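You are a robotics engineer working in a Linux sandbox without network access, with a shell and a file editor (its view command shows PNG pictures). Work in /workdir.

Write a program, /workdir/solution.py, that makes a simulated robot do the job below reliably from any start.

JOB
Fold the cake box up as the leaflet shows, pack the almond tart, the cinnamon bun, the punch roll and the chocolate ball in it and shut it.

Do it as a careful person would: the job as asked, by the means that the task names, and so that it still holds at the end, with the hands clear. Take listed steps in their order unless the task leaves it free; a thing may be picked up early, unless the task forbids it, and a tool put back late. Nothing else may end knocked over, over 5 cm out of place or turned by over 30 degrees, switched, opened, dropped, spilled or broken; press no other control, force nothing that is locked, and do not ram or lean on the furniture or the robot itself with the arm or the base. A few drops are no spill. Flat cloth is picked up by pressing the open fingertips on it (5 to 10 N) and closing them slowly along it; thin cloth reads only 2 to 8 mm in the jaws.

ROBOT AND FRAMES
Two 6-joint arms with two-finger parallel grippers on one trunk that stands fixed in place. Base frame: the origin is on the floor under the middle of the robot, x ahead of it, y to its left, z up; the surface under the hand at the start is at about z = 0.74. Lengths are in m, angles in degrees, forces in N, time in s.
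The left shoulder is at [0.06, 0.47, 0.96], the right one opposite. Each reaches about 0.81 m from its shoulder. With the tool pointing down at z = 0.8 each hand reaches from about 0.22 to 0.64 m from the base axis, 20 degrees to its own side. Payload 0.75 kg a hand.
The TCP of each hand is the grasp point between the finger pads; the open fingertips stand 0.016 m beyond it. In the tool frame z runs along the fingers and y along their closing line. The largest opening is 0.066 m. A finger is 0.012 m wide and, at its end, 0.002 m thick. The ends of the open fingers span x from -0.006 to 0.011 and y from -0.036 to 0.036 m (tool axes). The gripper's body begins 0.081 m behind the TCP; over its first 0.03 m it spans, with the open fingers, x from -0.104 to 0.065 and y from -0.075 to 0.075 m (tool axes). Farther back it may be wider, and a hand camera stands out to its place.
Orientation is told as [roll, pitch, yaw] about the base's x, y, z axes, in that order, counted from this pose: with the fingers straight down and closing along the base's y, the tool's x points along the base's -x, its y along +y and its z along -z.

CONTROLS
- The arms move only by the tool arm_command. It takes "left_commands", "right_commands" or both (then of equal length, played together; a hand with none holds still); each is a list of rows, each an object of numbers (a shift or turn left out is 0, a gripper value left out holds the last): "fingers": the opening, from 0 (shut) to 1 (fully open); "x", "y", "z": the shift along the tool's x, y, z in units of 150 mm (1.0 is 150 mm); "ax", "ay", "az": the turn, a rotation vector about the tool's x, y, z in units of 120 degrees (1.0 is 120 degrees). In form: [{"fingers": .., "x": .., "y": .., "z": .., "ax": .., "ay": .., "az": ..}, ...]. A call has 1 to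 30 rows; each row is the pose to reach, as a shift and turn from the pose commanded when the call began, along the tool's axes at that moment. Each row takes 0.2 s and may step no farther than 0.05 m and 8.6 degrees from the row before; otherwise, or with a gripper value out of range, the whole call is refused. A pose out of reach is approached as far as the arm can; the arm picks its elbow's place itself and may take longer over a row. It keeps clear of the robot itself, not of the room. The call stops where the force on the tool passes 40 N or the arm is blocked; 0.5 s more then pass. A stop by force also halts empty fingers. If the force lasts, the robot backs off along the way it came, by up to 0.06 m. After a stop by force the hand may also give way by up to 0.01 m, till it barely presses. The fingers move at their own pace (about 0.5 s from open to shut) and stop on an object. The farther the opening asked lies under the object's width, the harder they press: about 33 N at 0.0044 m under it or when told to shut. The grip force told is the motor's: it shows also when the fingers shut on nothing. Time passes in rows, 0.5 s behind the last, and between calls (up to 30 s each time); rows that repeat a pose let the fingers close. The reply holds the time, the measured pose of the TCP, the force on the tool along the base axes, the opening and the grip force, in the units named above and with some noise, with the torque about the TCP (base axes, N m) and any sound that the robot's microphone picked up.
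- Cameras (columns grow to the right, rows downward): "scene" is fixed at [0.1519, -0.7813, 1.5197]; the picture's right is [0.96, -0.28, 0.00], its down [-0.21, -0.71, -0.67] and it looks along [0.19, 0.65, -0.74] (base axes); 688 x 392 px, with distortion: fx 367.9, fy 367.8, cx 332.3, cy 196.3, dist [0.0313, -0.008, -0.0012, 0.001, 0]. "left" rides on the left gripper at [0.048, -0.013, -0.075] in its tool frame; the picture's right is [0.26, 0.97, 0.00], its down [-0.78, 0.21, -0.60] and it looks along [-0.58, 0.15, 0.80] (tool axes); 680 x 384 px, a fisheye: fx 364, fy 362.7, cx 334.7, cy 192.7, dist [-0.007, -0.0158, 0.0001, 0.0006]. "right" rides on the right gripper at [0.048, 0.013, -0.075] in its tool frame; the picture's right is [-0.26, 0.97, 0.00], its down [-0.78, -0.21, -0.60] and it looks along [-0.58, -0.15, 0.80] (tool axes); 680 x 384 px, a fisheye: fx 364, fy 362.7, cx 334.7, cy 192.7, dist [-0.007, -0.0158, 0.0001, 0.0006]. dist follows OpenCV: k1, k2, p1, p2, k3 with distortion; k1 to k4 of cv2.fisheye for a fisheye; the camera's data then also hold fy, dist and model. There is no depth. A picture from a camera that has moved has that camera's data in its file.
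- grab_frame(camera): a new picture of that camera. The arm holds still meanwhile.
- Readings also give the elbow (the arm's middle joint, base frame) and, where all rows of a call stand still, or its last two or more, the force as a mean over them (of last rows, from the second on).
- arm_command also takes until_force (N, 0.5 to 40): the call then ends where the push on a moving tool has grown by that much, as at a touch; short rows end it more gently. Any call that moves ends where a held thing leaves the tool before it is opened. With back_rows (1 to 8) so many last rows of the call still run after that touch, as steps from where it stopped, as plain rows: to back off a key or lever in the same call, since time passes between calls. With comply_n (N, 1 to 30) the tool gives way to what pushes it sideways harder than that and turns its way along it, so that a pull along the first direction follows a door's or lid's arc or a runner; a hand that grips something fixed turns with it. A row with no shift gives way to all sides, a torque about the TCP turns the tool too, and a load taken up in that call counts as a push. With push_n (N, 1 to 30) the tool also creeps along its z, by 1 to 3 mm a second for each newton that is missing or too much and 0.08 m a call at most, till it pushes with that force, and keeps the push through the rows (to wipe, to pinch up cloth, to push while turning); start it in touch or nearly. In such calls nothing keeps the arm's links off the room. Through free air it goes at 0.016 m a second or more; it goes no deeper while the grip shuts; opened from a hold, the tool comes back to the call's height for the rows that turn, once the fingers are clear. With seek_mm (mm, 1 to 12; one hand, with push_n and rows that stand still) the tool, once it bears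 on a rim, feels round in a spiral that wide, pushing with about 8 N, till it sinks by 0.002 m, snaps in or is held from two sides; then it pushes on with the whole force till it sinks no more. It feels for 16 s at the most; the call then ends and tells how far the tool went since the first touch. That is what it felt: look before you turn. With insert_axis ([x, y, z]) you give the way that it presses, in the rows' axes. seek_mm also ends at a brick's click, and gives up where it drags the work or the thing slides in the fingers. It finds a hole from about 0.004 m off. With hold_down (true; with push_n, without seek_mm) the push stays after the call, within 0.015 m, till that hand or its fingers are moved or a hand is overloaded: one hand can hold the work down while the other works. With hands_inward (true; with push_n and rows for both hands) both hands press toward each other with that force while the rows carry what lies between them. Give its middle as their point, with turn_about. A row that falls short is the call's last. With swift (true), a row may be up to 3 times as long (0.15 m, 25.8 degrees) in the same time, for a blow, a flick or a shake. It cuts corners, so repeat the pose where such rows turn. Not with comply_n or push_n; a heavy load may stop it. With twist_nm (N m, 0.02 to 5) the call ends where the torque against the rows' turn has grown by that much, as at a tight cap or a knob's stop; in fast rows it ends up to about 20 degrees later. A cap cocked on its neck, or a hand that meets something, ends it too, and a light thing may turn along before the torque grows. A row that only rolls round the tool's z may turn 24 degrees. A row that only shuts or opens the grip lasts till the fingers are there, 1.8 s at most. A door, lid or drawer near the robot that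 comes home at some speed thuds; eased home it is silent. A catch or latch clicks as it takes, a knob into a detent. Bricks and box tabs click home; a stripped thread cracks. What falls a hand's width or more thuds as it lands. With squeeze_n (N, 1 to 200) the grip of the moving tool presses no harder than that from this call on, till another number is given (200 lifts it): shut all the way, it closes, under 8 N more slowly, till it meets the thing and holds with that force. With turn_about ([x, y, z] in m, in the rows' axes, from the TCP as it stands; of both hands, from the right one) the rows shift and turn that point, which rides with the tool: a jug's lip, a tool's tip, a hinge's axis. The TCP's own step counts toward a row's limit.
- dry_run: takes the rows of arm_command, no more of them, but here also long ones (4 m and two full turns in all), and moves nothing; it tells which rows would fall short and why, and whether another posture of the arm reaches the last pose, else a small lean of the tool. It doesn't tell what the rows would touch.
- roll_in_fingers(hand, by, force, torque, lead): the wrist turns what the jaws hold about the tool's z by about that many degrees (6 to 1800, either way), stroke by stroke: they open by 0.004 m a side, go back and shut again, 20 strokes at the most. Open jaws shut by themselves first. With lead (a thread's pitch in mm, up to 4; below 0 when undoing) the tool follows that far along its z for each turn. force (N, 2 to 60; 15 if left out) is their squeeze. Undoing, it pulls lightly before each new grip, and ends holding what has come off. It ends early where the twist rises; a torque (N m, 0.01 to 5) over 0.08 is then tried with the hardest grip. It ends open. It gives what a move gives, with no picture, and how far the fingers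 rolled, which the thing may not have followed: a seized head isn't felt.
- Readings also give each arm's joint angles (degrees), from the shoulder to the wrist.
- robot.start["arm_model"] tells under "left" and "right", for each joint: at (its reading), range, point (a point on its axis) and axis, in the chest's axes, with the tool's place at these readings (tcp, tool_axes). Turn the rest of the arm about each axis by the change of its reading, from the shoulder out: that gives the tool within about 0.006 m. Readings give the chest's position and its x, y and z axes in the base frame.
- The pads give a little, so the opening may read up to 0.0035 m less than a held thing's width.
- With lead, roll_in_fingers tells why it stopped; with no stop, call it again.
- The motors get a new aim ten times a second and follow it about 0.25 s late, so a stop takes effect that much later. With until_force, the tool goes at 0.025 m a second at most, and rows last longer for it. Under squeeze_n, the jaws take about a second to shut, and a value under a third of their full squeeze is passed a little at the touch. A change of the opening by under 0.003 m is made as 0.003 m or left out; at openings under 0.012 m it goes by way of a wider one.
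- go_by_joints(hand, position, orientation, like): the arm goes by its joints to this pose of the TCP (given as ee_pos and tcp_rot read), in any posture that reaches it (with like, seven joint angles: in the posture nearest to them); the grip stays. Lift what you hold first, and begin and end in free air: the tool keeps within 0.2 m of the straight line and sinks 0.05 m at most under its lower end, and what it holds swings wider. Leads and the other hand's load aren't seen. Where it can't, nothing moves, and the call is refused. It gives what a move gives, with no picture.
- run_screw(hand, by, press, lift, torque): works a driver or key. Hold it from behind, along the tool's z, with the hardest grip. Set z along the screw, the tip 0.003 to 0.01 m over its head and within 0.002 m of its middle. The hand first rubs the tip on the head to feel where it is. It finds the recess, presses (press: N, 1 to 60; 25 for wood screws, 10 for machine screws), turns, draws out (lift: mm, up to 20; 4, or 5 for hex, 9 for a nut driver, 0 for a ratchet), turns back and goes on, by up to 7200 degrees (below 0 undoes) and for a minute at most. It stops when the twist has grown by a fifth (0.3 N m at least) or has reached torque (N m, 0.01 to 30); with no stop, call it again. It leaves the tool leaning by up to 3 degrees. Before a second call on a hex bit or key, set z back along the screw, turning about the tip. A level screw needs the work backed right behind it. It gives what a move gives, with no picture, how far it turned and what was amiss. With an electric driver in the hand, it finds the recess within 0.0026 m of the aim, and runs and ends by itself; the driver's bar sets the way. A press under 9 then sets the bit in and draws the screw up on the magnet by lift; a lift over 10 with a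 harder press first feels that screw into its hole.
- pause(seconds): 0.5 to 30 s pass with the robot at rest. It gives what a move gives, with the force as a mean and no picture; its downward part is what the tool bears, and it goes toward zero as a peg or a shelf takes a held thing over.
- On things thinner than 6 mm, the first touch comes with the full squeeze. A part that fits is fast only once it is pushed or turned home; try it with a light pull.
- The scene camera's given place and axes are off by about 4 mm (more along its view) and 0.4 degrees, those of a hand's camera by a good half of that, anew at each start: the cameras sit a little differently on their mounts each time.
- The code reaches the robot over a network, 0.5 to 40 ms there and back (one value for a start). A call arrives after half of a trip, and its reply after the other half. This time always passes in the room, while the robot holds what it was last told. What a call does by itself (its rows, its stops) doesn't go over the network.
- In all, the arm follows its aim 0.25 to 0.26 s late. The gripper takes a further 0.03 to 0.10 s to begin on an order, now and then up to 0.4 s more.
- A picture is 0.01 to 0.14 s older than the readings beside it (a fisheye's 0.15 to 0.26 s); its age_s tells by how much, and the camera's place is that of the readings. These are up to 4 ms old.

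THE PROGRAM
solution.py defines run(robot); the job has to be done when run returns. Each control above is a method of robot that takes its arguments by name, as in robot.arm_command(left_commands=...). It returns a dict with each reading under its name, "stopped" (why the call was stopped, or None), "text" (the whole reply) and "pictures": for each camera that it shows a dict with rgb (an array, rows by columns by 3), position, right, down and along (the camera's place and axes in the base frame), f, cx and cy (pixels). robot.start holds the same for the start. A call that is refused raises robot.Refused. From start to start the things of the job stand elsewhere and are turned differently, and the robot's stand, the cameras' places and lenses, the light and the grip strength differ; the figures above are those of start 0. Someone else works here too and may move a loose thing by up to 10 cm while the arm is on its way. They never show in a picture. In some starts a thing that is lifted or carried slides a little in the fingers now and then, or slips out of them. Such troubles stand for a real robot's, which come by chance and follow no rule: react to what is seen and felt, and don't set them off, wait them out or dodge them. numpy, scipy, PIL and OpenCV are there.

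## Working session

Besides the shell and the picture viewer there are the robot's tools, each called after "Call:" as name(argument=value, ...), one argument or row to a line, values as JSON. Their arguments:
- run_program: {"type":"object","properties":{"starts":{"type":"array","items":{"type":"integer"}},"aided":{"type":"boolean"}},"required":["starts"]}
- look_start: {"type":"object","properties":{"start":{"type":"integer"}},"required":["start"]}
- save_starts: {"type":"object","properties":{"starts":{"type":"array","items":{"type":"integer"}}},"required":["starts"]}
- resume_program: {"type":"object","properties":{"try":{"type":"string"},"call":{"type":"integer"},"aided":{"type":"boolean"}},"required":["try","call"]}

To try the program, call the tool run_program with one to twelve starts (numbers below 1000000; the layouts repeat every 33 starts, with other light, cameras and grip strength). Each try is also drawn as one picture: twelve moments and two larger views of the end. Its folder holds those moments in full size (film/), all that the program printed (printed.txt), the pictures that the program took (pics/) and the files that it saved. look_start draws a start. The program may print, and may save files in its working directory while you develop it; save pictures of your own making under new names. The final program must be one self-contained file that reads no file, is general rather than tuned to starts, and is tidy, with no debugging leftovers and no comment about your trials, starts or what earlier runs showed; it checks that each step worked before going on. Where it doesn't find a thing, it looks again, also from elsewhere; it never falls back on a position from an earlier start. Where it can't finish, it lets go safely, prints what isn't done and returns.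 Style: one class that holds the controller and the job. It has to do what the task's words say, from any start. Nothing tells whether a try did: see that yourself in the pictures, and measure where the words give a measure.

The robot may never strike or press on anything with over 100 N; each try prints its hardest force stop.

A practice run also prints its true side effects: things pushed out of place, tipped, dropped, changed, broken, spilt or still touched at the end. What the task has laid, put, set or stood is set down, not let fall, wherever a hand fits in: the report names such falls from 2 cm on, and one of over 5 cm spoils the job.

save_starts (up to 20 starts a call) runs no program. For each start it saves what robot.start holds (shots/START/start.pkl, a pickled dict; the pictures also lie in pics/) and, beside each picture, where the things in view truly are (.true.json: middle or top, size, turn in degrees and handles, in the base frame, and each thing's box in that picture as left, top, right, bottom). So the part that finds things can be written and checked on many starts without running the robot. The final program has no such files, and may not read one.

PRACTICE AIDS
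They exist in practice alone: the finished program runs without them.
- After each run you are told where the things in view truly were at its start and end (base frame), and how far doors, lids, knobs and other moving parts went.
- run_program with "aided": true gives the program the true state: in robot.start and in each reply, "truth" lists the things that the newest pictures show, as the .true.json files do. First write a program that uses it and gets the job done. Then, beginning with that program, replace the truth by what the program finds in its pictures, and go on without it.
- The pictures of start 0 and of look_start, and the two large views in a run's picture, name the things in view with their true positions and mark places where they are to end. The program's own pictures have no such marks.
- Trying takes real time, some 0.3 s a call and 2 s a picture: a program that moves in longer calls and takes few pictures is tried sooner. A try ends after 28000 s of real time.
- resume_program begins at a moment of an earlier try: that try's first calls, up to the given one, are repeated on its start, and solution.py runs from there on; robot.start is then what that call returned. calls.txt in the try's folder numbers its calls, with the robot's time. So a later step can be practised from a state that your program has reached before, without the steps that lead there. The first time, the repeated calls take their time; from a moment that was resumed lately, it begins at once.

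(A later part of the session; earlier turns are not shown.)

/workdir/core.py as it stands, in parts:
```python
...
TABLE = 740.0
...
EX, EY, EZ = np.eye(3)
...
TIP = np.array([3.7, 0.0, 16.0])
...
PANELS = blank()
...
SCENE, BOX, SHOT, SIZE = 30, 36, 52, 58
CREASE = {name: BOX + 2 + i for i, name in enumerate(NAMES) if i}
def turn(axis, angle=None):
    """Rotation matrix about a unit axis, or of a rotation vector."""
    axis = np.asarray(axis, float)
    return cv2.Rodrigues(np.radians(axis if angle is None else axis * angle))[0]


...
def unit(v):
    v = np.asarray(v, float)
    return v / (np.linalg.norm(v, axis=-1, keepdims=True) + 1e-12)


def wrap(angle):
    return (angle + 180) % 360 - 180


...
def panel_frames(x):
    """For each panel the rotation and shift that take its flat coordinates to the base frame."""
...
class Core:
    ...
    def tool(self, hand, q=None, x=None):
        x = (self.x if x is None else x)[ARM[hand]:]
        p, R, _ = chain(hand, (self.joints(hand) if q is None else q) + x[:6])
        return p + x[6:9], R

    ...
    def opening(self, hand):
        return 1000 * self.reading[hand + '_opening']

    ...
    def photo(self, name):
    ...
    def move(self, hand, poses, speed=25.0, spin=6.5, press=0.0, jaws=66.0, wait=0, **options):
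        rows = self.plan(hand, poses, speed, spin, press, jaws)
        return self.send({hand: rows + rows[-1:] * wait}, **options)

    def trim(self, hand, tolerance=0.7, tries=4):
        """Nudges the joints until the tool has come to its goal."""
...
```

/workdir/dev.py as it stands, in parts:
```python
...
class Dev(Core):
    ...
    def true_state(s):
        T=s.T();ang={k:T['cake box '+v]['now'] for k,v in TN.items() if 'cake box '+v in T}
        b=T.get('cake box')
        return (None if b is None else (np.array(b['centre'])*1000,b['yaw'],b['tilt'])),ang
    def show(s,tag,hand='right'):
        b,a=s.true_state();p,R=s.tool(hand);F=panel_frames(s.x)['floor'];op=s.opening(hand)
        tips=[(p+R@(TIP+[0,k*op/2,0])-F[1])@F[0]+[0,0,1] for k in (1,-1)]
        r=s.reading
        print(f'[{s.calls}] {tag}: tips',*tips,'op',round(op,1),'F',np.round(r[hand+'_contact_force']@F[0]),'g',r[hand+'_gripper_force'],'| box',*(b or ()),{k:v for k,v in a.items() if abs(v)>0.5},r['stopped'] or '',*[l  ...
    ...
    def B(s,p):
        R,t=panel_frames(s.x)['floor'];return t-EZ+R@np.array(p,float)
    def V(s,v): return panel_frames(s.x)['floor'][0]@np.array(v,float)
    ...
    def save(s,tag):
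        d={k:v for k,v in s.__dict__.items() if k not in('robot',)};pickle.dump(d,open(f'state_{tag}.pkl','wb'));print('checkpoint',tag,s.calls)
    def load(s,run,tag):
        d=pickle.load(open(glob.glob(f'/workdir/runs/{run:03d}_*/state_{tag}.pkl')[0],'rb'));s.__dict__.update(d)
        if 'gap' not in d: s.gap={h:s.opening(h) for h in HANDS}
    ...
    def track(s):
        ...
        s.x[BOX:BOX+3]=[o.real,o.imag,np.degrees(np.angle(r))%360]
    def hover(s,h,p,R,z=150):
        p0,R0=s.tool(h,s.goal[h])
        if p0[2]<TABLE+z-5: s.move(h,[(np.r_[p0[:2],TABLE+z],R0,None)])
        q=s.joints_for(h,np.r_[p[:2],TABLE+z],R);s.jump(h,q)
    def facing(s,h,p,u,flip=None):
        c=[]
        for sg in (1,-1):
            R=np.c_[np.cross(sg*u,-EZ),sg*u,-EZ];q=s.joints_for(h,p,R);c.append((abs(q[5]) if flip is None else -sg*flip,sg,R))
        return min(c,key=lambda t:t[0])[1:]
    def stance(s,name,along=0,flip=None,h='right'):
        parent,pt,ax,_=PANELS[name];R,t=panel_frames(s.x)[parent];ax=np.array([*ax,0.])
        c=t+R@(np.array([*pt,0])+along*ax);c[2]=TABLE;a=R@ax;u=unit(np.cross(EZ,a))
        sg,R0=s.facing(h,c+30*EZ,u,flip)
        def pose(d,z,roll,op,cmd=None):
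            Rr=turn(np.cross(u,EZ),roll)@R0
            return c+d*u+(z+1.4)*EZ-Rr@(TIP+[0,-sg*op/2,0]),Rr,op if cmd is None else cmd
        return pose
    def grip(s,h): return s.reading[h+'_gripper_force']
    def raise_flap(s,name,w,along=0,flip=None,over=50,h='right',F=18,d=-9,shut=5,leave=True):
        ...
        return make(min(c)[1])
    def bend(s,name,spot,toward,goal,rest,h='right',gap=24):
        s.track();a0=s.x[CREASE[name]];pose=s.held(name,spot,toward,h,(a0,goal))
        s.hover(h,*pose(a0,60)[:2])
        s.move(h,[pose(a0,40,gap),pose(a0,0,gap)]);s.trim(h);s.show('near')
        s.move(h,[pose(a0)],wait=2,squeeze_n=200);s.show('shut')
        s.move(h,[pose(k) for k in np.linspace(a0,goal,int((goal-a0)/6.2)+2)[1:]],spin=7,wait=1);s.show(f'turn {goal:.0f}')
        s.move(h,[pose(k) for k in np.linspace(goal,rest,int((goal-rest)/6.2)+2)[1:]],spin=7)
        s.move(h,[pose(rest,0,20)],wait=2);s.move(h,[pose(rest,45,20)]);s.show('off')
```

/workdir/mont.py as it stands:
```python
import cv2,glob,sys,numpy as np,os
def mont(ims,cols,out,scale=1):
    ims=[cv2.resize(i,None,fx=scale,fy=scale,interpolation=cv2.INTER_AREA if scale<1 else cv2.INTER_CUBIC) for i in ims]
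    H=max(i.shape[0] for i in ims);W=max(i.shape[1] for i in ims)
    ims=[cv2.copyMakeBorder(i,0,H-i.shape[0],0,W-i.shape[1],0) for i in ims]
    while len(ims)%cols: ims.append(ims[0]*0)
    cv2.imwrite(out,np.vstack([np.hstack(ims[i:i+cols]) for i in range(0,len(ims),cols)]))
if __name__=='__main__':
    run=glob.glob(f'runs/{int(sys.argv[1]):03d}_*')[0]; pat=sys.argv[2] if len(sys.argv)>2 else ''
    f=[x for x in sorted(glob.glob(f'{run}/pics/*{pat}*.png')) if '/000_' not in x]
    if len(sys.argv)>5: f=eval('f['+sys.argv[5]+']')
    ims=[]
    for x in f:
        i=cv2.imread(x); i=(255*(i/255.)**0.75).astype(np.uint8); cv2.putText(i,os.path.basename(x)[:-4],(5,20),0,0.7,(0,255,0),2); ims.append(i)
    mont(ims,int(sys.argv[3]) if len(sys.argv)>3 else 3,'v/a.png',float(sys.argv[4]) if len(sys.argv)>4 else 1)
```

Call:
resume_program(
  try="020_start12",
  call=136,
  aided=true,
)

```text
start 12: the program crashed; ended at 189 s after 15 calls; force stops 0; side effects: none; picture: runs/027_start12/film.png
truly, at the start (base frame, m): cake box middle [0.43, -0.204, 0.741], turned 166.0 degrees; almond tart middle [0.461, 0.078, 0.752], turned -9.0 degrees; cake box inside top [0.43, -0.205, 0.742], turned 166.0 degrees; cinnamon bun middle [0.375, 0.073, 0.753], turned 63.0 degrees; punch roll middle [0.327, 0.167, 0.752], turned -82.0 degrees; chocolate ball middle [0.531, 0.148, 0.756], turned -118.0 degrees; cake box right side middle [0.324, -0.177, 0.741], turned to -0.0 degrees (shut 90.0, open 0.0); cake box front wall middle [0.457, -0.094, 0.741], turned to -0.0 degrees (shut 90.0, open 0.0); cake box right front ear middle [0.351, -0.067, 0.741], turned to -0.0 degrees (shut 90.0, open 0.0); cake box back wall middle [0.403, -0.314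, 0.741], turned to -0.0 degrees (shut 90.0, open 0.0); cake box right back ear middle [0.297, -0.287, 0.741], turned to 0.0 degrees (shut 90.0, open 0.0); cake box wall top middle [0.464, -0.066, 0.741], turned to -0.0 degrees (shut 90.0, open 0.0); cake box left side middle [0.536, -0.23, 0.741], turned to -0.0 degrees (shut 90.0, open 0.0); cake box inner wall middle [0.471, -0.039, 0.741], turned to -0.0 degrees (shut 90.0, open 0.0); cake box left front ear middle [0.563, -0.119, 0.741], turned to -0.0 degrees (shut 90.0, open 0.0); cake box left back ear middle [0.509, -0.339, 0.741], turned to 0.0 degrees (shut 90.0, open 0.0)
truly, at the end (base frame, m): cake box middle [0.431, -0.215, 0.741], turned 166.0 degrees; almond tart middle [0.461, 0.078, 0.752], turned -9.0 degrees; cake box inside top [0.431, -0.216, 0.742], turned 166.0 degrees; cinnamon bun middle [0.375, 0.073, 0.753], turned 63.0 degrees; punch roll middle [0.327, 0.167, 0.752], turned -82.0 degrees; chocolate ball middle [0.531, 0.148, 0.756], turned -118.0 degrees; cake box right side middle [0.344, -0.192, 0.766], turned to 75.2 degrees (shut 90.0, open 0.0); cake box right front ear middle [0.372, -0.082, 0.766], turned to -1.1 degrees (shut 90.0, open 0.0); cake box right back ear middle [0.316, -0.301, 0.766], turned to -1.1 degrees (shut 90.0, open 0.0); cake box front wall middle [0.46, -0.105, 0.741], turned to 0.5 degrees (shut 90.0, open 0.0); cake box back wall middle [0.403, -0.324, 0.741], turned to -0.2 degrees (shut 90.0, open 0.0); cake box wall top middle [0.467, -0.078, 0.741], turned to 0.0 degrees (shut 90.0, open 0.0); cake box left side middle [0.522, -0.238, 0.765], turned to 67.1 degrees (shut 90.0, open 0.0); cake box inner wall middle [0.474, -0.05, 0.742], turned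 to -0.0 degrees (shut 90.0, open 0.0); cake box left front ear middle [0.55, -0.128, 0.765], turned to 0.0 degrees (shut 90.0, open 0.0); cake box left back ear middle [0.494, -0.347, 0.765], turned to 0.2 degrees (shut 90.0, open 0.0)
truly, parts that move: cake box right side turns from 90 (shut) to 0 (open) degrees: -0 at the start, -0 to 143.5 on the way, 75.2 at the end; cake box front wall turns from 90 (shut) to 0 (open) degrees: -0 at the start, -0 to 0.5 on the way, 0.5 at the end; cake box right front ear turns from 90 (shut) to 0 (open) degrees: -0 at the start, -4 to -0 on the way, -1.1 at the end; cake box back wall turns from 90 (shut) to 0 (open) degrees: -0 at the start, -0.6 to -0 on the way, -0.2 at the end; cake box right back ear turns from 90 (shut) to 0 (open) degrees: 0 at the start, -4 to 0 on the way, -1.1 at the end; cake box wall top turns from 90 (shut) to 0 (open) degrees: -0 at the start, -0 to -0 on the way, 0 at the end; cake box left side turns from 90 (shut) to 0 (open) degrees: -0 at the start, -0 to 67.3 on the way, 67.1 at the end; cake box inner wall turns from 90 (shut) to 0 (open) degrees: -0 at the start, -0 to -0 on the way, -0 at the end
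wrist [(np.float64(242.08695370160137), 1), (np.float64(61.084251064360714), -1)]
[144] near: tips [108.6   0.5  26.2] [86.4  0.4 35.6] op 24.1 F [-2. -7. -4.] g 0.0 | box [ 432. -214.  741.] 166.0 0 {'side+': 67.1, 'side-': 67.3} 
[145] shut: tips [97.7  0.4 32.3] [96.9  0.4 32.7] op 0.8 F [-2. -6. -0.] g 32.8 | box [ 431. -214.  741.] 166.0 0 {'side+': 66.7, 'side-': 67.2} 
[146] turn 146: tips [56.4 -0.7 21.7] [55.9 -0.7 20.9] op 1.0 F [8. 7. 5.] g 32.2 | box [ 435. -213.  741.] 166.0 0 {'side+': 143.5, 'side-': 67.1, 'ear+': -4.0, 'heel+': -4.0} 
[149] off: tips [108.1   1.   76.9] [88.7  1.  80.6] op 19.8 F [-0.  1. -5.] g 0.1 | box [ 431. -215.  741.] 166.0 0 {'side+': 75.2, 'side-': 67.1, 'ear+': -1.1, 'heel+': -1.1} 
wrist [(np.float64(58.60367961160926), 1), (np.float64(235.8248101138052), -1)]
Traceback (most recent call last):
  File "solution.py", line 7, in run
    s.bend('side'+t,(k*(83.5+34),0),(-k,0),146,79);s.photo('scene')
    ~~~~~~^^^^^^^^^^^^^^^^^^^^^^^^^^^^^^^^^^^^^^^^
  File "/workdir/dev.py", line 119, in bend
    s.hover(h,*pose(a0,60)[:2])
    ~~~~~~~^^^^^^^^^^^^^^^^^^^^
  File "/workdir/dev.py", line 66, in hover
    q=s.joints_for(h,np.r_[p[:2],TABLE+z],R);s.jump(h,q)
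                                             ~~~~~~^^^^^
  File "/workdir/core.py", line 423, in jump
    way = np.sign(q - self.joints(hand))
                  ~~^~~~~~~~~~~~~~~~~~~
TypeError: unsupported operand type(s) for -: 'NoneType' and 'float'
```

```bash
cd /workdir && python3 - <<'EOF'
s=open('dev.py').read()
s=s.replace("def bend(s,name,spot,toward,goal,rest,h='right',gap=24):\n        s.track();a0=s.x[CREASE[name]];","def bend(s,name,spot,toward,goal,rest,h='right',gap=24,least=-99):\n        s.track();a0=max(least,s.x[CREASE[name]]);")
s=s.replace("def hover(s,h,p,R,z=150):","def hover(s,h,p,R,z=110):")
open('dev.py','w').write(s)
EOF
cat > solution.py <<'EOF'
import sys;sys.path.insert(0,'/workdir')
from dev import *
def run(robot):
    s=Dev(robot);s.load(20,'d');h='right'
    s.photo('scene')
    for k,t in ((1,'+'),(-1,'-')):
        s.bend('side'+t,(k*(83.5+36),0),(-k,0),148,79,gap=40,least=79);s.photo('scene')
    s.save('a')
    for k,t in ((1,'+'),(-1,'-')):
        s.bend('ear'+t,(k*(83.5+35),-84.7-33),(-k,0),155,82);s.photo('scene')
    s.save('b')
    s.raise_flap('top',55.3,d=-7,over=45);s.photo('scene');s.save('c')
EOF
```

```text
(no output)
```

Call:
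resume_program(
  try="020_start12",
  call=136,
  aided=true,
)

```text
start 12: the program crashed; ended at 224 s after 41 calls; force stops 0; side effects: none; picture: runs/028_start12/film.png
truly, at the start (base frame, m): cake box middle [0.43, -0.204, 0.741], turned 166.0 degrees; almond tart middle [0.461, 0.078, 0.752], turned -9.0 degrees; cake box inside top [0.43, -0.205, 0.742], turned 166.0 degrees; cinnamon bun middle [0.375, 0.073, 0.753], turned 63.0 degrees; punch roll middle [0.327, 0.167, 0.752], turned -82.0 degrees; chocolate ball middle [0.531, 0.148, 0.756], turned -118.0 degrees; cake box right side middle [0.324, -0.177, 0.741], turned to -0.0 degrees (shut 90.0, open 0.0); cake box front wall middle [0.457, -0.094, 0.741], turned to -0.0 degrees (shut 90.0, open 0.0); cake box right front ear middle [0.351, -0.067, 0.741], turned to -0.0 degrees (shut 90.0, open 0.0); cake box back wall middle [0.403, -0.314, 0.741], turned to -0.0 degrees (shut 90.0, open 0.0); cake box right back ear middle [0.297, -0.287, 0.741], turned to 0.0 degrees (shut 90.0, open 0.0); cake box wall top middle [0.464, -0.066, 0.741], turned to -0.0 degrees (shut 90.0, open 0.0); cake box left side middle [0.536, -0.23, 0.741], turned to -0.0 degrees (shut 90.0, open 0.0); cake box inner wall middle [0.471, -0.039, 0.741], turned to -0.0 degrees (shut 90.0, open 0.0); cake box left front ear middle [0.563, -0.119, 0.741], turned to -0.0 degrees (shut 90.0, open 0.0); cake box left back ear middle [0.509, -0.339, 0.741], turned to 0.0 degrees (shut 90.0, open 0.0)
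truly, at the end (base frame, m): cake box middle [0.43, -0.219, 0.741], turned 163.0 degrees; almond tart middle [0.461, 0.078, 0.752], turned -9.0 degrees; cake box inside top [0.429, -0.22, 0.742], turned 163.0 degrees; cinnamon bun middle [0.375, 0.073, 0.753], turned 63.0 degrees; punch roll middle [0.327, 0.167, 0.752], turned -82.0 degrees; chocolate ball middle [0.531, 0.148, 0.756], turned -118.0 degrees; cake box right front ear middle [0.396, -0.114, 0.773], turned to 78.1 degrees (shut 90.0, open 0.0); cake box right side middle [0.343, -0.193, 0.766], turned to 75.6 degrees (shut 90.0, open 0.0); cake box front wall middle [0.462, -0.111, 0.741], turned to 0.5 degrees (shut 90.0, open 0.0); cake box wall top middle [0.471, -0.084, 0.741], turned to 0.0 degrees (shut 90.0, open 0.0); cake box inner wall middle [0.479, -0.057, 0.742], turned to -0.0 degrees (shut 90.0, open 0.0); cake box left front ear middle [0.549, -0.136, 0.766], turned to -1.2 degrees (shut 90.0, open 0.0); cake box left side middle [0.516, -0.245, 0.766], turned to 75.8 degrees (shut 90.0, open 0.0); cake box right back ear middle [0.31, -0.301, 0.766], turned to -1.1 degrees (shut 90.0, open 0.0); cake box back wall middle [0.397, -0.327, 0.741], turned to -0.0 degrees (shut 90.0, open 0.0); cake box left back ear middle [0.484, -0.353, 0.766], turned to -1.2 degrees (shut 90.0, open 0.0)
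truly, parts that move: cake box right side turns from 90 (shut) to 0 (open) degrees: -0 at the start, -0 to 144.8 on the way, 75.6 at the end; cake box front wall turns from 90 (shut) to 0 (open) degrees: -0 at the start, -0 to 0.9 on the way, 0.5 at the end; cake box right front ear turns from 90 (shut) to 0 (open) degrees: -0 at the start, -5.3 to 152.1 on the way, 78.1 at the end; cake box back wall turns from 90 (shut) to 0 (open) degrees: -0 at the start, -0.4 to 0.5 on the way, -0 at the end; cake box right back ear turns from 90 (shut) to 0 (open) degrees: 0 at the start, -5.3 to 0 on the way, -1.1 at the end; cake box wall top turns from 90 (shut) to 0 (open) degrees: -0 at the start, -0 to -0 on the way, 0 at the end; cake box left side turns from 90 (shut) to 0 (open) degrees: -0 at the start, -0 to 145.5 on the way, 75.8 at the end; cake box inner wall turns from 90 (shut) to 0 (open) degrees: -0 at the start, -0 to -0 on the way, -0 at the end
.2  40.2] [-89.3   0.2  40. ] op 0.8 F [-4. -4. -2.] g 33.2 | box [ 431. -214.  741.] 166.0 0 {'side+': 75.7, 'side-': 78.8, 'ear+': -1.1} 
[159] turn 148: tips [-54.2  -1.5  23.4] [-54.7  -1.5  24.3] op 1.1 F [-1. -1.  6.] g 32.9 | box [ 437. -213.  741.] 164.0 0 {'side+': 75.7, 'side-': 145.5, 'ear+': -1.1, 'ear-': -6.1, 'heel+': -1.1, 'heel-': -6.0} 
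[162] off: tips [-87.3  -0.1  82. ] [-106.8   -0.1   78.3] op 19.8 F [-1. -1. -4.] g 0.2 | box [ 435. -217.  741.] 166.0 0 {'front': 0.9, 'side+': 75.7, 'side-': 75.9, 'ear+': -1.1, 'ear-': -1.2, 'heel-': -1.2} 
checkpoint a 163
wrist [(np.float64(322.92195394863734), 1), (np.float64(142.42258985346996), -1)]
[170] near: tips [ 104.3 -115.8   30.2] [  81.3 -116.2   36.1] op 23.8 F [-3. -9. -3.] g 0.0 | box [ 435. -217.  741.] 166.0 0 {'front': 0.9, 'side+': 75.7, 'side-': 75.9, 'ear+': -1.1, 'ear-': -1.2, 'heel+': -1.1, 'heel-': -1.2} 
[171] shut: tips [  93.3 -115.4   32.8] [  92.5 -115.4   33. ] op 0.8 F [-2. -1.  0.] g 33.6 | box [ 434. -217.  741.] 166.0 0 {'front': 0.9, 'side+': 75.7, 'side-': 75.9, 'ear+': -0.7, 'ear-': -1.2, 'heel+': -1.1, 'heel-': -1.2} 
[172] turn 155: tips [ 77.4 -54.5  38.2] [ 78.1 -54.2  38. ] op 0.8 F [-4. -7. -3.] g 33.4 | box [ 430. -221.  741.] 163.0 0 {'front': 0.9, 'side+': 75.7, 'side-': 75.8, 'ear+': 152.1, 'ear-': -1.2, 'heel+': -1.1, 'heel-': -1.2} 
[175] off: tips [  72.4 -100.8   87.1] [ 69.6 -81.2  87.7] op 19.8 F [-2. -3. -4.] g 0.0 | box [ 430. -219.  741.] 163.0 0 {'side+': 75.6, 'side-': 75.8, 'ear+': 78.1, 'ear-': -1.2, 'heel+': -1.1, 'heel-': -1.2} 
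wrist [(1000000000.0, 1), (1000000000.0, -1)]
Traceback (most recent call last):
  File "solution.py", line 10, in run
    s.bend('ear'+t,(k*(83.5+35),-84.7-33),(-k,0),155,82);s.photo('scene')
    ~~~~~~^^^^^^^^^^^^^^^^^^^^^^^^^^^^^^^^^^^^^^^^^^^^^^
  File "/workdir/dev.py", line 119, in bend
    s.hover(h,*pose(a0,60)[:2])
    ~~~~~~~^^^^^^^^^^^^^^^^^^^^
  File "/workdir/dev.py", line 66, in hover
    q=s.joints_for(h,np.r_[p[:2],TABLE+z],R);s.jump(h,q)
                                             ~~~~~~^^^^^
  File "/workdir/core.py", line 423, in jump
    way = np.sign(q - self.joints(hand))
                  ~~^~~~~~~~~~~~~~~~~~~
TypeError: unsupported operand type(s) for -: 'NoneType' and 'float'
```

```bash
cd /workdir && cat >> dev.py <<'EOF'
    def drag(s,to,h='right',at=(0,0),F=20):
        s.track();b0=s.x[BOX:BOX+3].copy();to=np.array(to,float);to[2]=b0[2]+wrap(to[2]-b0[2])
        sg,R0=s.facing(h,s.B([*at,30]),s.V([0,1,0]))
        def pose(t,z):
            b=b0+t*(to-b0);R=turn(EZ,b[2]-b0[2])@R0
            return np.r_[b[:2],TABLE+z]+turn(EZ,b[2])@[*at,0]-R@TIP,R,66
        s.hover(h,*pose(0,0)[:2])
        s.move(h,[pose(0,25),pose(0,8)]);s.move(h,[pose(0,3.4)],speed=3,press=F,wait=1);s.show('down')
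        s.move(h,[pose(1,3.4)],speed=10,spin=2.5,press=F,wait=1);s.show('dragged')
        s.move(h,[pose(1,8)],speed=4);s.move(h,[pose(1,80)]);s.show('off')
EOF
cat > solution.py <<'EOF'
import sys;sys.path.insert(0,'/workdir')
from dev import *
def run(robot):
    s=Dev(robot);s.load(28,'a');h='right'
    s.drag((385,-190,180));s.photo('scene')
    for k,t in ((1,'+'),(-1,'-')):
        s.track();s.x[CREASE['side'+t]]=88;tr=s.track;s.track=lambda:0
        s.bend('ear'+t,(k*(83.5+35),-84.7-33),(-k,0),158,82,gap=36);del s.track;s.photo('scene')
    s.save('b')
    s.raise_flap('top',55.3,d=-7,over=45);s.photo('scene');s.save('c')
EOF
```

```text
(no output)
```

Call:
resume_program(
  try="028_start12",
  call=163,
  aided=true,
)

```text
start 12: the program ran to its end; ended at 303 s after 67 calls; force stops 0; side effects: none; picture: runs/029_start12/film.png
truly, at the start (base frame, m): cake box middle [0.43, -0.204, 0.741], turned 166.0 degrees; almond tart middle [0.461, 0.078, 0.752], turned -9.0 degrees; cake box inside top [0.43, -0.205, 0.742], turned 166.0 degrees; cinnamon bun middle [0.375, 0.073, 0.753], turned 63.0 degrees; punch roll middle [0.327, 0.167, 0.752], turned -82.0 degrees; chocolate ball middle [0.531, 0.148, 0.756], turned -118.0 degrees; cake box right side middle [0.324, -0.177, 0.741], turned to -0.0 degrees (shut 90.0, open 0.0); cake box front wall middle [0.457, -0.094, 0.741], turned to -0.0 degrees (shut 90.0, open 0.0); cake box right front ear middle [0.351, -0.067, 0.741], turned to -0.0 degrees (shut 90.0, open 0.0); cake box back wall middle [0.403, -0.314, 0.741], turned to -0.0 degrees (shut 90.0, open 0.0); cake box right back ear middle [0.297, -0.287, 0.741], turned to 0.0 degrees (shut 90.0, open 0.0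); cake box wall top middle [0.464, -0.066, 0.741], turned to -0.0 degrees (shut 90.0, open 0.0); cake box left side middle [0.536, -0.23, 0.741], turned to -0.0 degrees (shut 90.0, open 0.0); cake box inner wall middle [0.471, -0.039, 0.741], turned to -0.0 degrees (shut 90.0, open 0.0); cake box left front ear middle [0.563, -0.119, 0.741], turned to -0.0 degrees (shut 90.0, open 0.0); cake box left back ear middle [0.509, -0.339, 0.741], turned to 0.0 degrees (shut 90.0, open 0.0)
truly, at the end (base frame, m): cake box middle [0.402, -0.199, 0.741], turned 178.0 degrees; almond tart middle [0.461, 0.078, 0.752], turned -9.0 degrees; cake box inside top [0.402, -0.2, 0.742], turned 178.0 degrees; cinnamon bun middle [0.375, 0.073, 0.753], turned 63.0 degrees; punch roll middle [0.327, 0.167, 0.752], turned -82.0 degrees; chocolate ball middle [0.531, 0.148, 0.756], turned -118.0 degrees; cake box inner wall middle [0.409, -0.031, 0.747], turned to 16.2 degrees (shut 90.0, open 0.0); cake box wall top middle [0.407, -0.058, 0.741], turned to -1.6 degrees (shut 90.0, open 0.0); cake box front wall middle [0.406, -0.086, 0.742], turned to -1.0 degrees (shut 90.0, open 0.0); cake box left front ear middle [0.467, -0.112, 0.774], turned to 79.8 degrees (shut 90.0, open 0.0); cake box right front ear middle [0.344, -0.107, 0.774], turned to 79.7 degrees (shut 90.0, open 0.0); cake box left side middle [0.492, -0.203, 0.767], turned to 76.1 degrees (shut 90.0, open 0.0); cake box right side middle [0.312, -0.196, 0.767], turned to 75.8 degrees (shut 90.0, open 0.0); cake box back wall middle [0.398, -0.312, 0.741], turned to 0.3 degrees (shut 90.0, open 0.0); cake box left back ear middle [0.488, -0.315, 0.766], turned to -1.1 degrees (shut 90.0, open 0.0); cake box right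 back ear middle [0.308, -0.308, 0.766], turned to -1.1 degrees (shut 90.0, open 0.0)
truly, parts that move: cake box right side turns from 90 (shut) to 0 (open) degrees: -0 at the start, -0 to 144.8 on the way, 75.8 at the end; cake box front wall turns from 90 (shut) to 0 (open) degrees: -0 at the start, -2 to 1.5 on the way, -1 at the end; cake box right front ear turns from 90 (shut) to 0 (open) degrees: -0 at the start, -5.3 to 155.7 on the way, 79.7 at the end; cake box back wall turns from 90 (shut) to 0 (open) degrees: -0 at the start, -1.9 to 0.3 on the way, 0.3 at the end; cake box right back ear turns from 90 (shut) to 0 (open) degrees: 0 at the start, -5.3 to 0 on the way, -1.1 at the end; cake box wall top turns from 90 (shut) to 0 (open) degrees: -0 at the start, -4.9 to 13.9 on the way, -1.6 at the end; cake box left side turns from 90 (shut) to 0 (open) degrees: -0 at the start, -0 to 145.5 on the way, 76.1 at the end; cake box inner wall turns from 90 (shut) to 0 (open) degrees: -0 at the start, -0.1 to 63.1 on the way, 16.2 at the end
  1.4] [   0.6 -133.7    2.7] op 54.5 F [3. 4. 9.] g 0.0 | box [ 396. -206.  741.] 176.0 0 {'inner': 19.2, 'side+': 75.8, 'side-': 76.1, 'ear+': 80.0, 'ear-': 79.7, 'heel+': -1.1, 'heel-': -1.1} 
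[220] squeeze 42: tips [   1.5 -180.1    3.4] [   1.1 -135.6    3.2] op 44.5 F [ -6. -11.   7.] g 8.4 | box [ 395. -207.  741.] 176.0 0 {'inner': 20.5, 'side+': 75.8, 'side-': 76.1, 'ear+': 79.9, 'ear-': 79.7, 'heel+': -1.1, 'heel-': -1.1} 
[221] roll 45: tips [   2.6 -162.8   34.7] [   1.5 -131.3    4.3] op 43.8 F [ 1. -1. 14.] g 5.5 | box [ 395. -209.  741.] 176.0 0 {'top': 2.1, 'inner': 63.1, 'side+': 75.8, 'side-': 76.1, 'ear+': 79.9, 'ear-': 79.7, 'heel+': -1.1, 'heel-': -1.1} 
[222] back: tips [   0.5 -181.8    1.6] [   0.6 -132.3    2.7] op 49.5 F [ 4.  5. 10.] g 2.6 | box [ 395. -209.  742.] 176.0 0 {'front': -1.2, 'top': -3.4, 'inner': 11.4, 'side+': 75.8, 'side-': 76.1, 'ear+': 79.9, 'ear-': 79.7, 'heel+': -1.1, 'heel-': -1.1} 
[223] squeeze 43: tips [   0.8 -179.4    3.6] [   0.6 -134.     3.5] op 45.4 F [ -7. -11.   7.] g 6.2 | box [ 394. -211.  742.] 176.0 0 {'front': -1.3, 'top': -3.4, 'inner': 13.7, 'side+': 75.8, 'side-': 76.1, 'ear+': 79.9, 'ear-': 79.6, 'heel+': -1.1, 'heel-': -1.1} 
[224] roll 45: tips [   1.  -164.2   37.7] [   0.2 -131.9    6.1] op 45.2 F [ 2.  3. 19.] g 5.4 | box [ 395. -210.  741.] 176.0 0 {'inner': 53.9, 'side+': 75.8, 'side-': 76.1, 'ear+': 79.9, 'ear-': 79.6, 'heel+': -1.1, 'heel-': -1.1} 
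[225] back: tips [  -0.9 -181.     2.5] [  -0.8 -131.8    3.6] op 49.2 F [ 4.  8. 11.] g 0.1 | box [ 394. -209.  742.] 176.0 0 {'front': -2.0, 'top': -4.5, 'inner': 6.0, 'side+': 75.8, 'side-': 76.1, 'ear+': 79.9, 'ear-': 79.6, 'heel+': -1.1, 'heel-': -1.1} 
[226] over: tips [   3.7 -136.7    6.6] [   3.7 -134.4    4.4] op 3.2 F [-2. -3.  6.] g 0.1 | box [ 399. -216.  742.] 179.0 0 {'front': -0.9, 'top': -4.9, 'inner': 5.6, 'side+': 75.8, 'side-': 76.2, 'ear+': 79.8, 'ear-': 80.1, 'heel+': -1.1, 'heel-': -1.1} 
[228] opened: tips [  -1.7 -171.1    7.8] [  -1.7 -131.3    7.8] op 39.8 F [6. 9. 2.] g 0.1 | box [ 402. -199.  742.] 178.0 0 {'front': -1.2, 'top': -2.6, 'inner': 12.1, 'side+': 75.8, 'side-': 76.1, 'ear+': 79.7, 'ear-': 79.8, 'heel+': -1.1, 'heel-': -1.1} 
[229] off: tips [  -2.2 -172.2   70.4] [  -2.  -132.4   70.6] op 39.8 F [-0. -1. -4.] g 0.1 | box [ 402. -199.  741.] 178.0 0 {'front': -1.0, 'top': -1.6, 'inner': 16.2, 'side+': 75.8, 'side-': 76.1, 'ear+': 79.7, 'ear-': 79.8, 'heel+': -1.1, 'heel-': -1.1} 
checkpoint c 230
```

```bash
cd /workdir && sed -e "s/'side+': 7.\.., 'side-': 7.\..,\? \?//; s/, 'heel.': -1..//g; s/, 'ear+': [78].\.., 'ear-': [78].\..//" runs/029_start12/printed.txt | head -34
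```

```text
[167] down: tips [  2.5 -30.8   3.1] [ 2.7 34.7  3.4] op 65.5 F [ 2.  2. 16.] g 0.1 | box [ 435. -217.  741.] 166.0 0 {'front': 0.9, 'ear+': -1.1, 'ear-': -1.2} 
[168] dragged: tips [ 51.1 -38.9   3.3] [36.8 24.8  3.2] op 65.3 F [-8. -3.  9.] g 0.1 | box [ 395. -198.  741.] 172.0 0 {'ear+': -1.1, 'ear-': -1.2} 
[170] off: tips [ 62.8 -46.6  79.3] [46.7 17.  79.3] op 65.6 F [-0.  1. -4.] g 0.1 | box [ 389. -194.  741.] 173.0 0 {'ear+': -1.1, 'ear-': -1.2} 
wrist [(np.float64(307.45832506163384), 1), (np.float64(126.68499122104357), -1)]
[178] near: tips [ 102.5 -116.1   34.1] [  66.9 -116.8   35.4] op 35.6 F [-0.  0. -4.] g 0.1 | box [ 389. -194.  741.] 173.0 0 {'ear+': -1.1, 'ear-': -1.2} 
[179] shut: tips [  84.4 -117.8   36.9] [  83.6 -117.8   36.9] op 0.8 F [ 0.  1. -0.] g 33.3 | box [ 389. -194.  742.] 172.0 1 {'front': 0.7, 'back': -1.1, 'side+': 87.5, 'side-': 75.0, 'ear+': -1.7, 'ear-': -1.1} 
[180] turn 158: tips [ 70.6 -54.5  37.1] [ 71.4 -54.2  37.1] op 0.8 F [-4. -7. -1.] g 33.0 | box [ 386. -196.  741.] 171.0 0 {'front': 0.7, 'side+': 88.8, 'side-': 75.0, 'ear+': 155.7, 'ear-': -1.1} 
[183] off: tips [  53.8 -100.4   82.2] [ 50.9 -80.8  82.2] op 19.8 F [-2. -1. -3.] g 0.1 | box [ 386. -195.  741.] 171.0 0 {'front': 0.7, 'ear+': 80.3, 'ear-': -1.1} 
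wrist [(np.float64(205.68838388719337), 1), (np.float64(137.14573777564829), -1)]
[191] near: tips [-104.8 -119.6   39.2] [ -69.2 -120.4   40.1] op 35.7 F [-1. -2. -3.] g 0.0 | box [ 386. -195.  741.] 171.0 0 {'front': 0.7, 'ear+': 80.3, 'ear-': -1.1} 
[192] shut: tips [ -87.4 -118.7   41.5] [ -86.6 -118.7   41.5] op 0.8 F [ 4.  4. -1.] g 32.3 | box [ 387. -197.  744.] 171.0 2 {'front': 1.5, 'back': -1.9, 'side+': 75.9, 'side-': 87.7, 'ear+': 80.2, 'ear-': -1.5} 
[193] turn 158: tips [-75.2 -54.1  40.3] [-76.  -53.7  40.3] op 0.9 F [3. 4. 5.] g 33.0 | box [ 395. -196.  741.] 174.0 0 {'front': 0.9, 'side+': 75.8, 'side-': 90.6, 'ear+': 80.2, 'ear-': 155.8} 
[196] off: tips [-55.5 -99.9  82.6] [-52.7 -80.3  82.7] op 19.8 F [-1. -0. -4.] g 0.1 | box [ 394. -197.  741.] 174.0 0 {'front': 0.9} 
checkpoint b 197
[205] down: tips [   0.  -195.8    0.7] [   0.3 -130.8    2.7] op 65.0 F [-2. -3. 15.] g 0.2 | box [ 394. -197.  741.] 174.0 0 {'ear+': 80.2, 'ear-': 80.0} 
[207] squeeze 55: tips [   1.5 -190.9    1.1] [   0.8 -134.     2.8] op 56.9 F [ -7. -12.   8.] g 6.9 | box [ 395. -200.  741.] 174.0 0 {'ear+': 80.1, 'ear-': 79.9} 
[208] roll 24: tips [   2.8 -183.5   26. ] [   1.8 -132.1    3.5] op 56.1 F [-5. -7.  8.] g 4.1 | box [ 396. -201.  741.] 175.0 0 {'top': 13.9, 'inner': 14.0} 
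[209] back: tips [   1.5 -191.9    0.9] [   1.5 -130.8    2.6] op 61.1 F [ 5.  7. 12.] g 0.4 | box [ 395. -203.  741.] 175.0 0 {'ear+': 80.1, 'ear-': 79.8} 
[211] squeeze 52: tips [   1.6 -188.3    1.2] [   1.4 -134.4    2.6] op 54.0 F [ -6. -12.   8.] g 7.7 | box [ 395. -202.  741.] 175.0 0 {'top': 0.7} 
[212] roll 45: tips [   2.  -168.8   38.8] [   1.5 -132.8    3.6] op 50.4 F [ 2.  0. 17.] g 0.0 | box [ 396. -204.  741.] 176.0 0 {'inner': 6.6} 
[213] back: tips [   2.2 -191.5    1.3] [   2.  -133.5    2.7] op 58.1 F [5. 6. 9.] g 0.1 | box [ 396. -204.  741.] 176.0 0 {'inner': 6.6} 
[215] squeeze 49: tips [   2.2 -185.3    2.9] [   1.8 -134.4    3. ] op 50.9 F [ -5. -12.   8.] g 8.5 | box [ 396. -205.  741.] 176.0 0 {'inner': 8.6} 
[216] roll 45: tips [   2.5 -167.9   38.2] [   1.3 -133.2    3.9] op 48.8 F [ 2.  1. 16.] g 1.0 | box [ 398. -206.  741.] 176.0 0 {'top': 5.7, 'inner': 48.3} 
[217] back: tips [   0.7 -188.2    1.4] [   0.6 -133.7    2.7] op 54.5 F [3. 4. 9.] g 0.0 | box [ 396. -206.  741.] 176.0 0 {'inner': 19.2} 
[220] squeeze 42: tips [   1.5 -180.1    3.4] [   1.1 -135.6    3.2] op 44.5 F [ -6. -11.   7.] g 8.4 | box [ 395. -207.  741.] 176.0 0 {'inner': 20.5} 
[221] roll 45: tips [   2.6 -162.8   34.7] [   1.5 -131.3    4.3] op 43.8 F [ 1. -1. 14.] g 5.5 | box [ 395. -209.  741.] 176.0 0 {'top': 2.1, 'inner': 63.1} 
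[222] back: tips [   0.5 -181.8    1.6] [   0.6 -132.3    2.7] op 49.5 F [ 4.  5. 10.] g 2.6 | box [ 395. -209.  742.] 176.0 0 {'front': -1.2, 'top': -3.4, 'inner': 11.4} 
[223] squeeze 43: tips [   0.8 -179.4    3.6] [   0.6 -134.     3.5] op 45.4 F [ -7. -11.   7.] g 6.2 | box [ 394. -211.  742.] 176.0 0 {'front': -1.3, 'top': -3.4, 'inner': 13.7} 
[224] roll 45: tips [   1.  -164.2   37.7] [   0.2 -131.9    6.1] op 45.2 F [ 2.  3. 19.] g 5.4 | box [ 395. -210.  741.] 176.0 0 {'inner': 53.9} 
[225] back: tips [  -0.9 -181.     2.5] [  -0.8 -131.8    3.6] op 49.2 F [ 4.  8. 11.] g 0.1 | box [ 394. -209.  742.] 176.0 0 {'front': -2.0, 'top': -4.5, 'inner': 6.0} 
[226] over: tips [   3.7 -136.7    6.6] [   3.7 -134.4    4.4] op 3.2 F [-2. -3.  6.] g 0.1 | box [ 399. -216.  742.] 179.0 0 {'front': -0.9, 'top': -4.9, 'inner': 5.6} 
[228] opened: tips [  -1.7 -171.1    7.8] [  -1.7 -131.3    7.8] op 39.8 F [6. 9. 2.] g 0.1 | box [ 402. -199.  742.] 178.0 0 {'front': -1.2, 'top': -2.6, 'inner': 12.1} 
[229] off: tips [  -2.2 -172.2   70.4] [  -2.  -132.4   70.6] op 39.8 F [-0. -1. -4.] g 0.1 | box [ 402. -199.  741.] 178.0 0 {'front': -1.0, 'top': -1.6, 'inner': 16.2} 
checkpoint c 230
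```

```bash
cd /workdir && cat >> dev.py <<'EOF'
    def rel(s,tag,name,h='right'):
        x=s.x.copy();P=s.P.copy();s.track();parent,pt,ax,_=PANELS[name];R,t=panel_frames(s.x)[parent]
        c=t+R@[*pt,0];u=unit(np.cross(EZ,R@[*ax,0.]));p,Rt=s.tool(h);op=s.opening(h)
        tips=sorted([(round(float((v-c)@u),1),round(float(v[2]-TABLE),1)) for v in [p+Rt@(TIP+[0,k*op/2,0]) for k in (1,-1)]])
        a=s.true_state()[1];F=np.array(s.reading[h+'_contact_force'])
        print(f'[{s.calls}] {tag}: in {tips[0]} out {tips[1]} op {op:.1f} g {s.grip(h)} Fu {F@u:.0f} Fz {F[2]:.0f} |',*[a.get(n) for n in (['front','top','inner'] if name in('top','inner','front') else [name])],s.reading['stopped'] or '')
        s.x=x;s.P=P
    def lift(s,name,w,d,F,dz,over,sched,along=0,h='right'):
        print('---',name,'d',d,'F',F,'dz',dz,'over',over)
        s.track();pose=s.stance(name,along);wide=min(66,w+3-d);r0=-np.degrees((1.85-dz)/wide)
        s.hover(h,*pose(d,0,r0,wide)[:2])
        s.move(h,[pose(d,20,r0,wide),pose(d,6,r0,wide)]);s.trim(h)
        s.move(h,[pose(d,2,r0,wide)],speed=3,press=F,wait=1);s.rel('down',name)
        op=w-d-over
        s.move(h,[pose(d,2,r0,w-d,op)],press=F,wait=2);s.rel('squeeze',name)
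        for roll,do in sched:
            op-=do
            s.move(h,[pose(d,2,roll,op+over,op)],spin=5,press=F,wait=1);s.rel(f'roll {roll} -{do}',name)
        s.move(h,[pose(d,2,roll,66),pose(d,2,roll,66),pose(d,2,10,66)],press=F);s.move(h,[pose(d,60,0,66)]);s.rel('off',name)
EOF
cat > solution.py <<'EOF'
import sys;sys.path.insert(0,'/workdir')
from dev import *
def run(robot):
    s=Dev(robot);s.load(29,'b');h='right'
    s.lift('inner',50.6,-11,26,1.0,2.5,[(10,0),(20,3),(32,0),(45,3)]);s.photo('scene')
    s.lift('wing+',44,-8,26,1.0,3,[(10,0),(20,0),(32,0),(45,0)],along=-15);s.photo('scene')
    s.lift('wing-',44,-8,26,0,3,[(10,0),(20,3),(32,0),(45,0)],along=15);s.photo('scene')
    s.lift('flap',45.4,-8,26,0.5,4,[(10,0),(20,0),(32,3),(45,0)]);s.photo('scene')
EOF
```

```text
(no output)
```

Call:
resume_program(
  try="029_start12",
  call=197,
  aided=true,
)

```text
start 12: the program ran to its end; ended at 332 s after 64 calls; force stops 1, the hardest at 46 N; side effects: none; picture: runs/030_start12/film.png
truly, at the start (base frame, m): cake box middle [0.43, -0.204, 0.741], turned 166.0 degrees; almond tart middle [0.461, 0.078, 0.752], turned -9.0 degrees; cake box inside top [0.43, -0.205, 0.742], turned 166.0 degrees; cinnamon bun middle [0.375, 0.073, 0.753], turned 63.0 degrees; punch roll middle [0.327, 0.167, 0.752], turned -82.0 degrees; chocolate ball middle [0.531, 0.148, 0.756], turned -118.0 degrees; cake box right side middle [0.324, -0.177, 0.741], turned to -0.0 degrees (shut 90.0, open 0.0); cake box front wall middle [0.457, -0.094, 0.741], turned to -0.0 degrees (shut 90.0, open 0.0); cake box right front ear middle [0.351, -0.067, 0.741], turned to -0.0 degrees (shut 90.0, open 0.0); cake box back wall middle [0.403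, -0.314, 0.741], turned to -0.0 degrees (shut 90.0, open 0.0); cake box right back ear middle [0.297, -0.287, 0.741], turned to 0.0 degrees (shut 90.0, open 0.0); cake box wall top middle [0.464, -0.066, 0.741], turned to -0.0 degrees (shut 90.0, open 0.0); cake box left side middle [0.536, -0.23, 0.741], turned to -0.0 degrees (shut 90.0, open 0.0); cake box inner wall middle [0.471, -0.039, 0.741], turned to -0.0 degrees (shut 90.0, open 0.0); cake box left front ear middle [0.563, -0.119, 0.741], turned to -0.0 degrees (shut 90.0, open 0.0); cake box left back ear middle [0.509, -0.339, 0.741], turned to 0.0 degrees (shut 90.0, open 0.0)
truly, at the end (base frame, m): cake box middle [0.393, -0.2, 0.741], turned 174.0 degrees; almond tart middle [0.461, 0.078, 0.752], turned -9.0 degrees; cake box inside top [0.393, -0.201, 0.742], turned 174.0 degrees; cinnamon bun middle [0.375, 0.073, 0.753], turned 63.0 degrees; punch roll middle [0.327, 0.167, 0.752], turned -82.0 degrees; chocolate ball middle [0.531, 0.148, 0.756], turned -118.0 degrees; cake box lid flap middle [0.36, -0.526, 0.741], turned to 0.5 degrees (shut 90.0, open 0.0); cake box lid middle [0.371, -0.421, 0.741], turned to 0.0 degrees (shut 90.0, open 0.0); cake box left lid wing middle [0.471, -0.435, 0.741], turned to 0.2 degrees (shut 90.0, open 0.0); cake box right lid wing middle [0.271, -0.415, 0.742], turned to 3.9 degrees (shut 90.0, open 0.0); cake box back wall middle [0.382, -0.313, 0.741], turned to -0.0 degrees (shut 90.0, open 0.0); cake box right back ear middle [0.292, -0.303, 0.766], turned to -1.1 degrees (shut 90.0, open 0.0); cake box left side middle [0.483, -0.209, 0.766], turned to 75.7 degrees (shut 90.0, open 0.0); cake box right side middle [0.304, -0.191, 0.766], turned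 to 75.6 degrees (shut 90.0, open 0.0); cake box left front ear middle [0.464, -0.117, 0.773], turned to 79.8 degrees (shut 90.0, open 0.0); cake box right front ear middle [0.341, -0.104, 0.773], turned to 80.0 degrees (shut 90.0, open 0.0)
truly, parts that move: cake box right side turns from 90 (shut) to 0 (open) degrees: -0 at the start, -0 to 88.8 on the way, 75.6 at the end; cake box front wall turns from 90 (shut) to 0 (open) degrees: -0 at the start, -0 to 1.5 on the way, -0 at the end; cake box right front ear turns from 90 (shut) to 0 (open) degrees: -0 at the start, -1.7 to 155.7 on the way, 80 at the end; cake box back wall turns from 90 (shut) to 0 (open) degrees: -0 at the start, -1.9 to 0.1 on the way, -0 at the end; cake box right back ear turns from 90 (shut) to 0 (open) degrees: 0 at the start, -1.1 to 0 on the way, -1.1 at the end; cake box wall top turns from 90 (shut) to 0 (open) degrees: -0 at the start, -0 to 6.4 on the way, 0.7 at the end; cake box left side turns from 90 (shut) to 0 (open) degrees: -0 at the start, -0 to 90.6 on the way, 75.7 at the end; cake box inner wall turns from 90 (shut) to 0 (open) degrees: -0 at the start, -0.1 to 6.1 on the way, -0.1 at the end
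--- inner d -11 F 26 dz 1.0 over 2.5
[205] down: in (-10.5, 2.3) out (53.8, 1.4) op 64.3 g 0.1 Fu -3 Fz 17 | -0.0 0.3 -0.0 
[206] squeeze: in (-10.7, 2.7) out (49.4, 2.0) op 60.1 g 2.3 Fu 11 Fz 10 | -0.0 0.7 0.1 
[207] roll 10 -0: in (-10.3, 2.9) out (48.7, 12.8) op 59.8 g 1.2 Fu 10 Fz 10 | -0.0 6.4 6.1 
[208] roll 20 -3: in (-10.0, 3.6) out (42.6, 22.3) op 55.8 g 0.0 Fu 6 Fz 12 | -0.0 0.4 -0.1 
[209] roll 32 -0: in (-10.2, 3.6) out (37.1, 32.5) op 55.5 g 0.1 Fu 4 Fz 13 | -0.0 0.4 -0.1 
[210] roll 45 -3: in (-10.4, 3.6) out (26.0, 39.0) op 50.8 g 0.0 Fu -5 Fz 24 | -0.0 0.5 -0.1 
[212] off: in (-6.0, 61.7) out (59.8, 61.7) op 65.8 g 0.1 Fu -11 Fz 1 | -0.0 0.7 -0.1 
--- wing+ d -8 F 26 dz 1.0 over 3
[221] down: in (-8.2, 3.3) out (45.8, 2.5) op 54.0 g 0.0 Fu 3 Fz 21 | 0.9 
[222] squeeze: in (-8.2, 3.3) out (45.2, 2.7) op 53.4 g 13.3 Fu 7 Fz 17 | 1.2 
[223] roll 10 -0: in (-8.1, 3.3) out (44.1, 12.4) op 53.0 g 11.4 Fu 7 Fz 25 | 14.1 
[224] roll 20 -0: in (-8.2, 3.6) out (37.3, 19.6) op 48.2 g 0.0 Fu 6 Fz 19 | 3.1 
[225] roll 32 -0: in (-8.5, 3.7) out (32.4, 28.4) op 47.7 g 0.1 Fu 7 Fz 20 | 3.1 
[226] roll 45 -0: in (-8.5, 3.8) out (25.2, 36.2) op 46.7 g 0.1 Fu 9 Fz 23 | 3.1 
[228] off: in (-8.6, 62.1) out (57.4, 61.1) op 66.0 g 0.0 Fu -4 Fz -3 | 3.8 
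--- wing- d -8 F 26 dz 0 over 3
[237] down: in (-8.4, 2.2) out (46.3, 0.2) op 54.7 g 0.0 Fu -5 Fz 20 | 0.1 
[238] squeeze: in (-7.6, 2.3) out (43.4, 0.7) op 51.0 g 7.2 Fu 9 Fz 11 | 0.4 
[239] roll 10 -0: in (-7.7, 2.7) out (42.2, 11.1) op 50.6 g 6.0 Fu 8 Fz 11 | 13.6 
[240] roll 20 -3: in (-3.1, 3.3) out (38.7, 18.0) op 44.4 g 0.0 Fu 10 Fz 9 | 0.1 
[241] roll 32 -0: in (-2.6, 4.1) out (37.5, 22.8) op 44.3 g 0.0 Fu 5 Fz 7 | 0.1 
[242] roll 45 -0: in (-2.6, 3.9) out (37.6, 22.7) op 44.4 g 0.1 Fu 3 Fz 9 | 0.1 
[244] off: in (38.0, 70.7) out (102.3, 55.6) op 66.0 g 0.1 Fu -9 Fz 1 | 0.2 
--- flap d -8 F 26 dz 0.5 over 4
[253] down: in (-7.2, 2.6) out (48.5, 1.3) op 55.7 g 0.0 Fu 2 Fz 14 | 0.1 
[254] squeeze: in (-6.9, 2.8) out (44.3, 1.4) op 51.2 g 4.8 Fu 2 Fz 6 | 0.1 
[255] roll 10 -0: in (-7.0, 2.7) out (41.6, 11.1) op 49.3 g 0.1 Fu 1 Fz 14 | 0.5 
[256] roll 20 -0: in (-7.0, 2.7) out (39.0, 19.1) op 48.8 g 0.1 Fu 1 Fz 18 | 0.5 
[257] roll 32 -3: in (-7.2, 3.1) out (30.5, 26.0) op 44.1 g 0.2 Fu 4 Fz 18 | 0.5 
[258] roll 45 -0: in (-7.5, 3.7) out (24.6, 34.4) op 44.5 g 0.1 Fu 4 Fz 22 | 0.5 
[260] off: in (-8.3, 61.9) out (57.2, 62.2) op 65.5 g 0.0 Fu -1 Fz -4 | 0.5
```

```bash
cd /workdir && python3 - <<'EOF'
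s=open('dev.py').read()
i=s.index("    def lift(")
s=s[:i]+'''    def lift(s,name,w,d,F,dz,over,spin,roll=40,along=0,h='right'):
        print('---',name,'d',d,'F',F,'dz',dz,'over',over,'spin',spin)
        s.track();pose=s.stance(name,along);wide=min(66,w+3-d);r0=-np.degrees((1.85-dz)/wide)
        s.hover(h,*pose(d,0,r0,wide)[:2])
        s.move(h,[pose(d,20,r0,wide),pose(d,6,r0,wide)]);s.trim(h)
        s.move(h,[pose(d,2,r0,wide)],speed=3,press=F,wait=1);s.rel('down',name)
        op=w-d-over
        s.move(h,[pose(d,2,r0,w-d,op)],press=F,wait=1);s.rel('squeeze',name)
        n=int(np.ceil((roll-r0)/spin))
        s.move(h,[pose(d,2,r,w-d-1,op) for r in np.linspace(r0,roll,n+1)[1:]],spin=26,press=F,**({'swift':True} if spin>8.3 else {}));s.rel(f'roll {roll}',name)
        s.move(h,[pose(d,2,roll,66),pose(d,2,roll,66),pose(d,2,10,66)],press=F);s.move(h,[pose(d,60,0,66)]);s.rel('off',name)
'''
open('dev.py','w').write(s)
EOF
cat > solution.py <<'EOF'
import sys;sys.path.insert(0,'/workdir')
from dev import *
def run(robot):
    s=Dev(robot);s.load(29,'b');h='right'
    s.lift('inner',50.6,-11,22,-0.3,3.5,8.2);s.photo('scene')
    s.lift('wing+',44,-7,22,-0.3,3,14,along=-15);s.photo('scene')
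    s.lift('wing-',44,-7,22,-0.3,3,8.2,along=15);s.photo('scene')
    s.lift('flap',45.4,-7,22,-0.3,4,21);s.photo('scene')
EOF
sed -n 238,246p runs/030_start12/calls.txt | cut -c1-200
```

```text
238 303.6 s arm_command
239 304.9 s arm_command
240 306.0 s arm_command
241 307.5 s arm_command
242 308.2 s arm_command
243 310.6 s arm_command
244 312.1 s arm_command
245 312.1 s grab_frame
246 313.1 s arm_command
```

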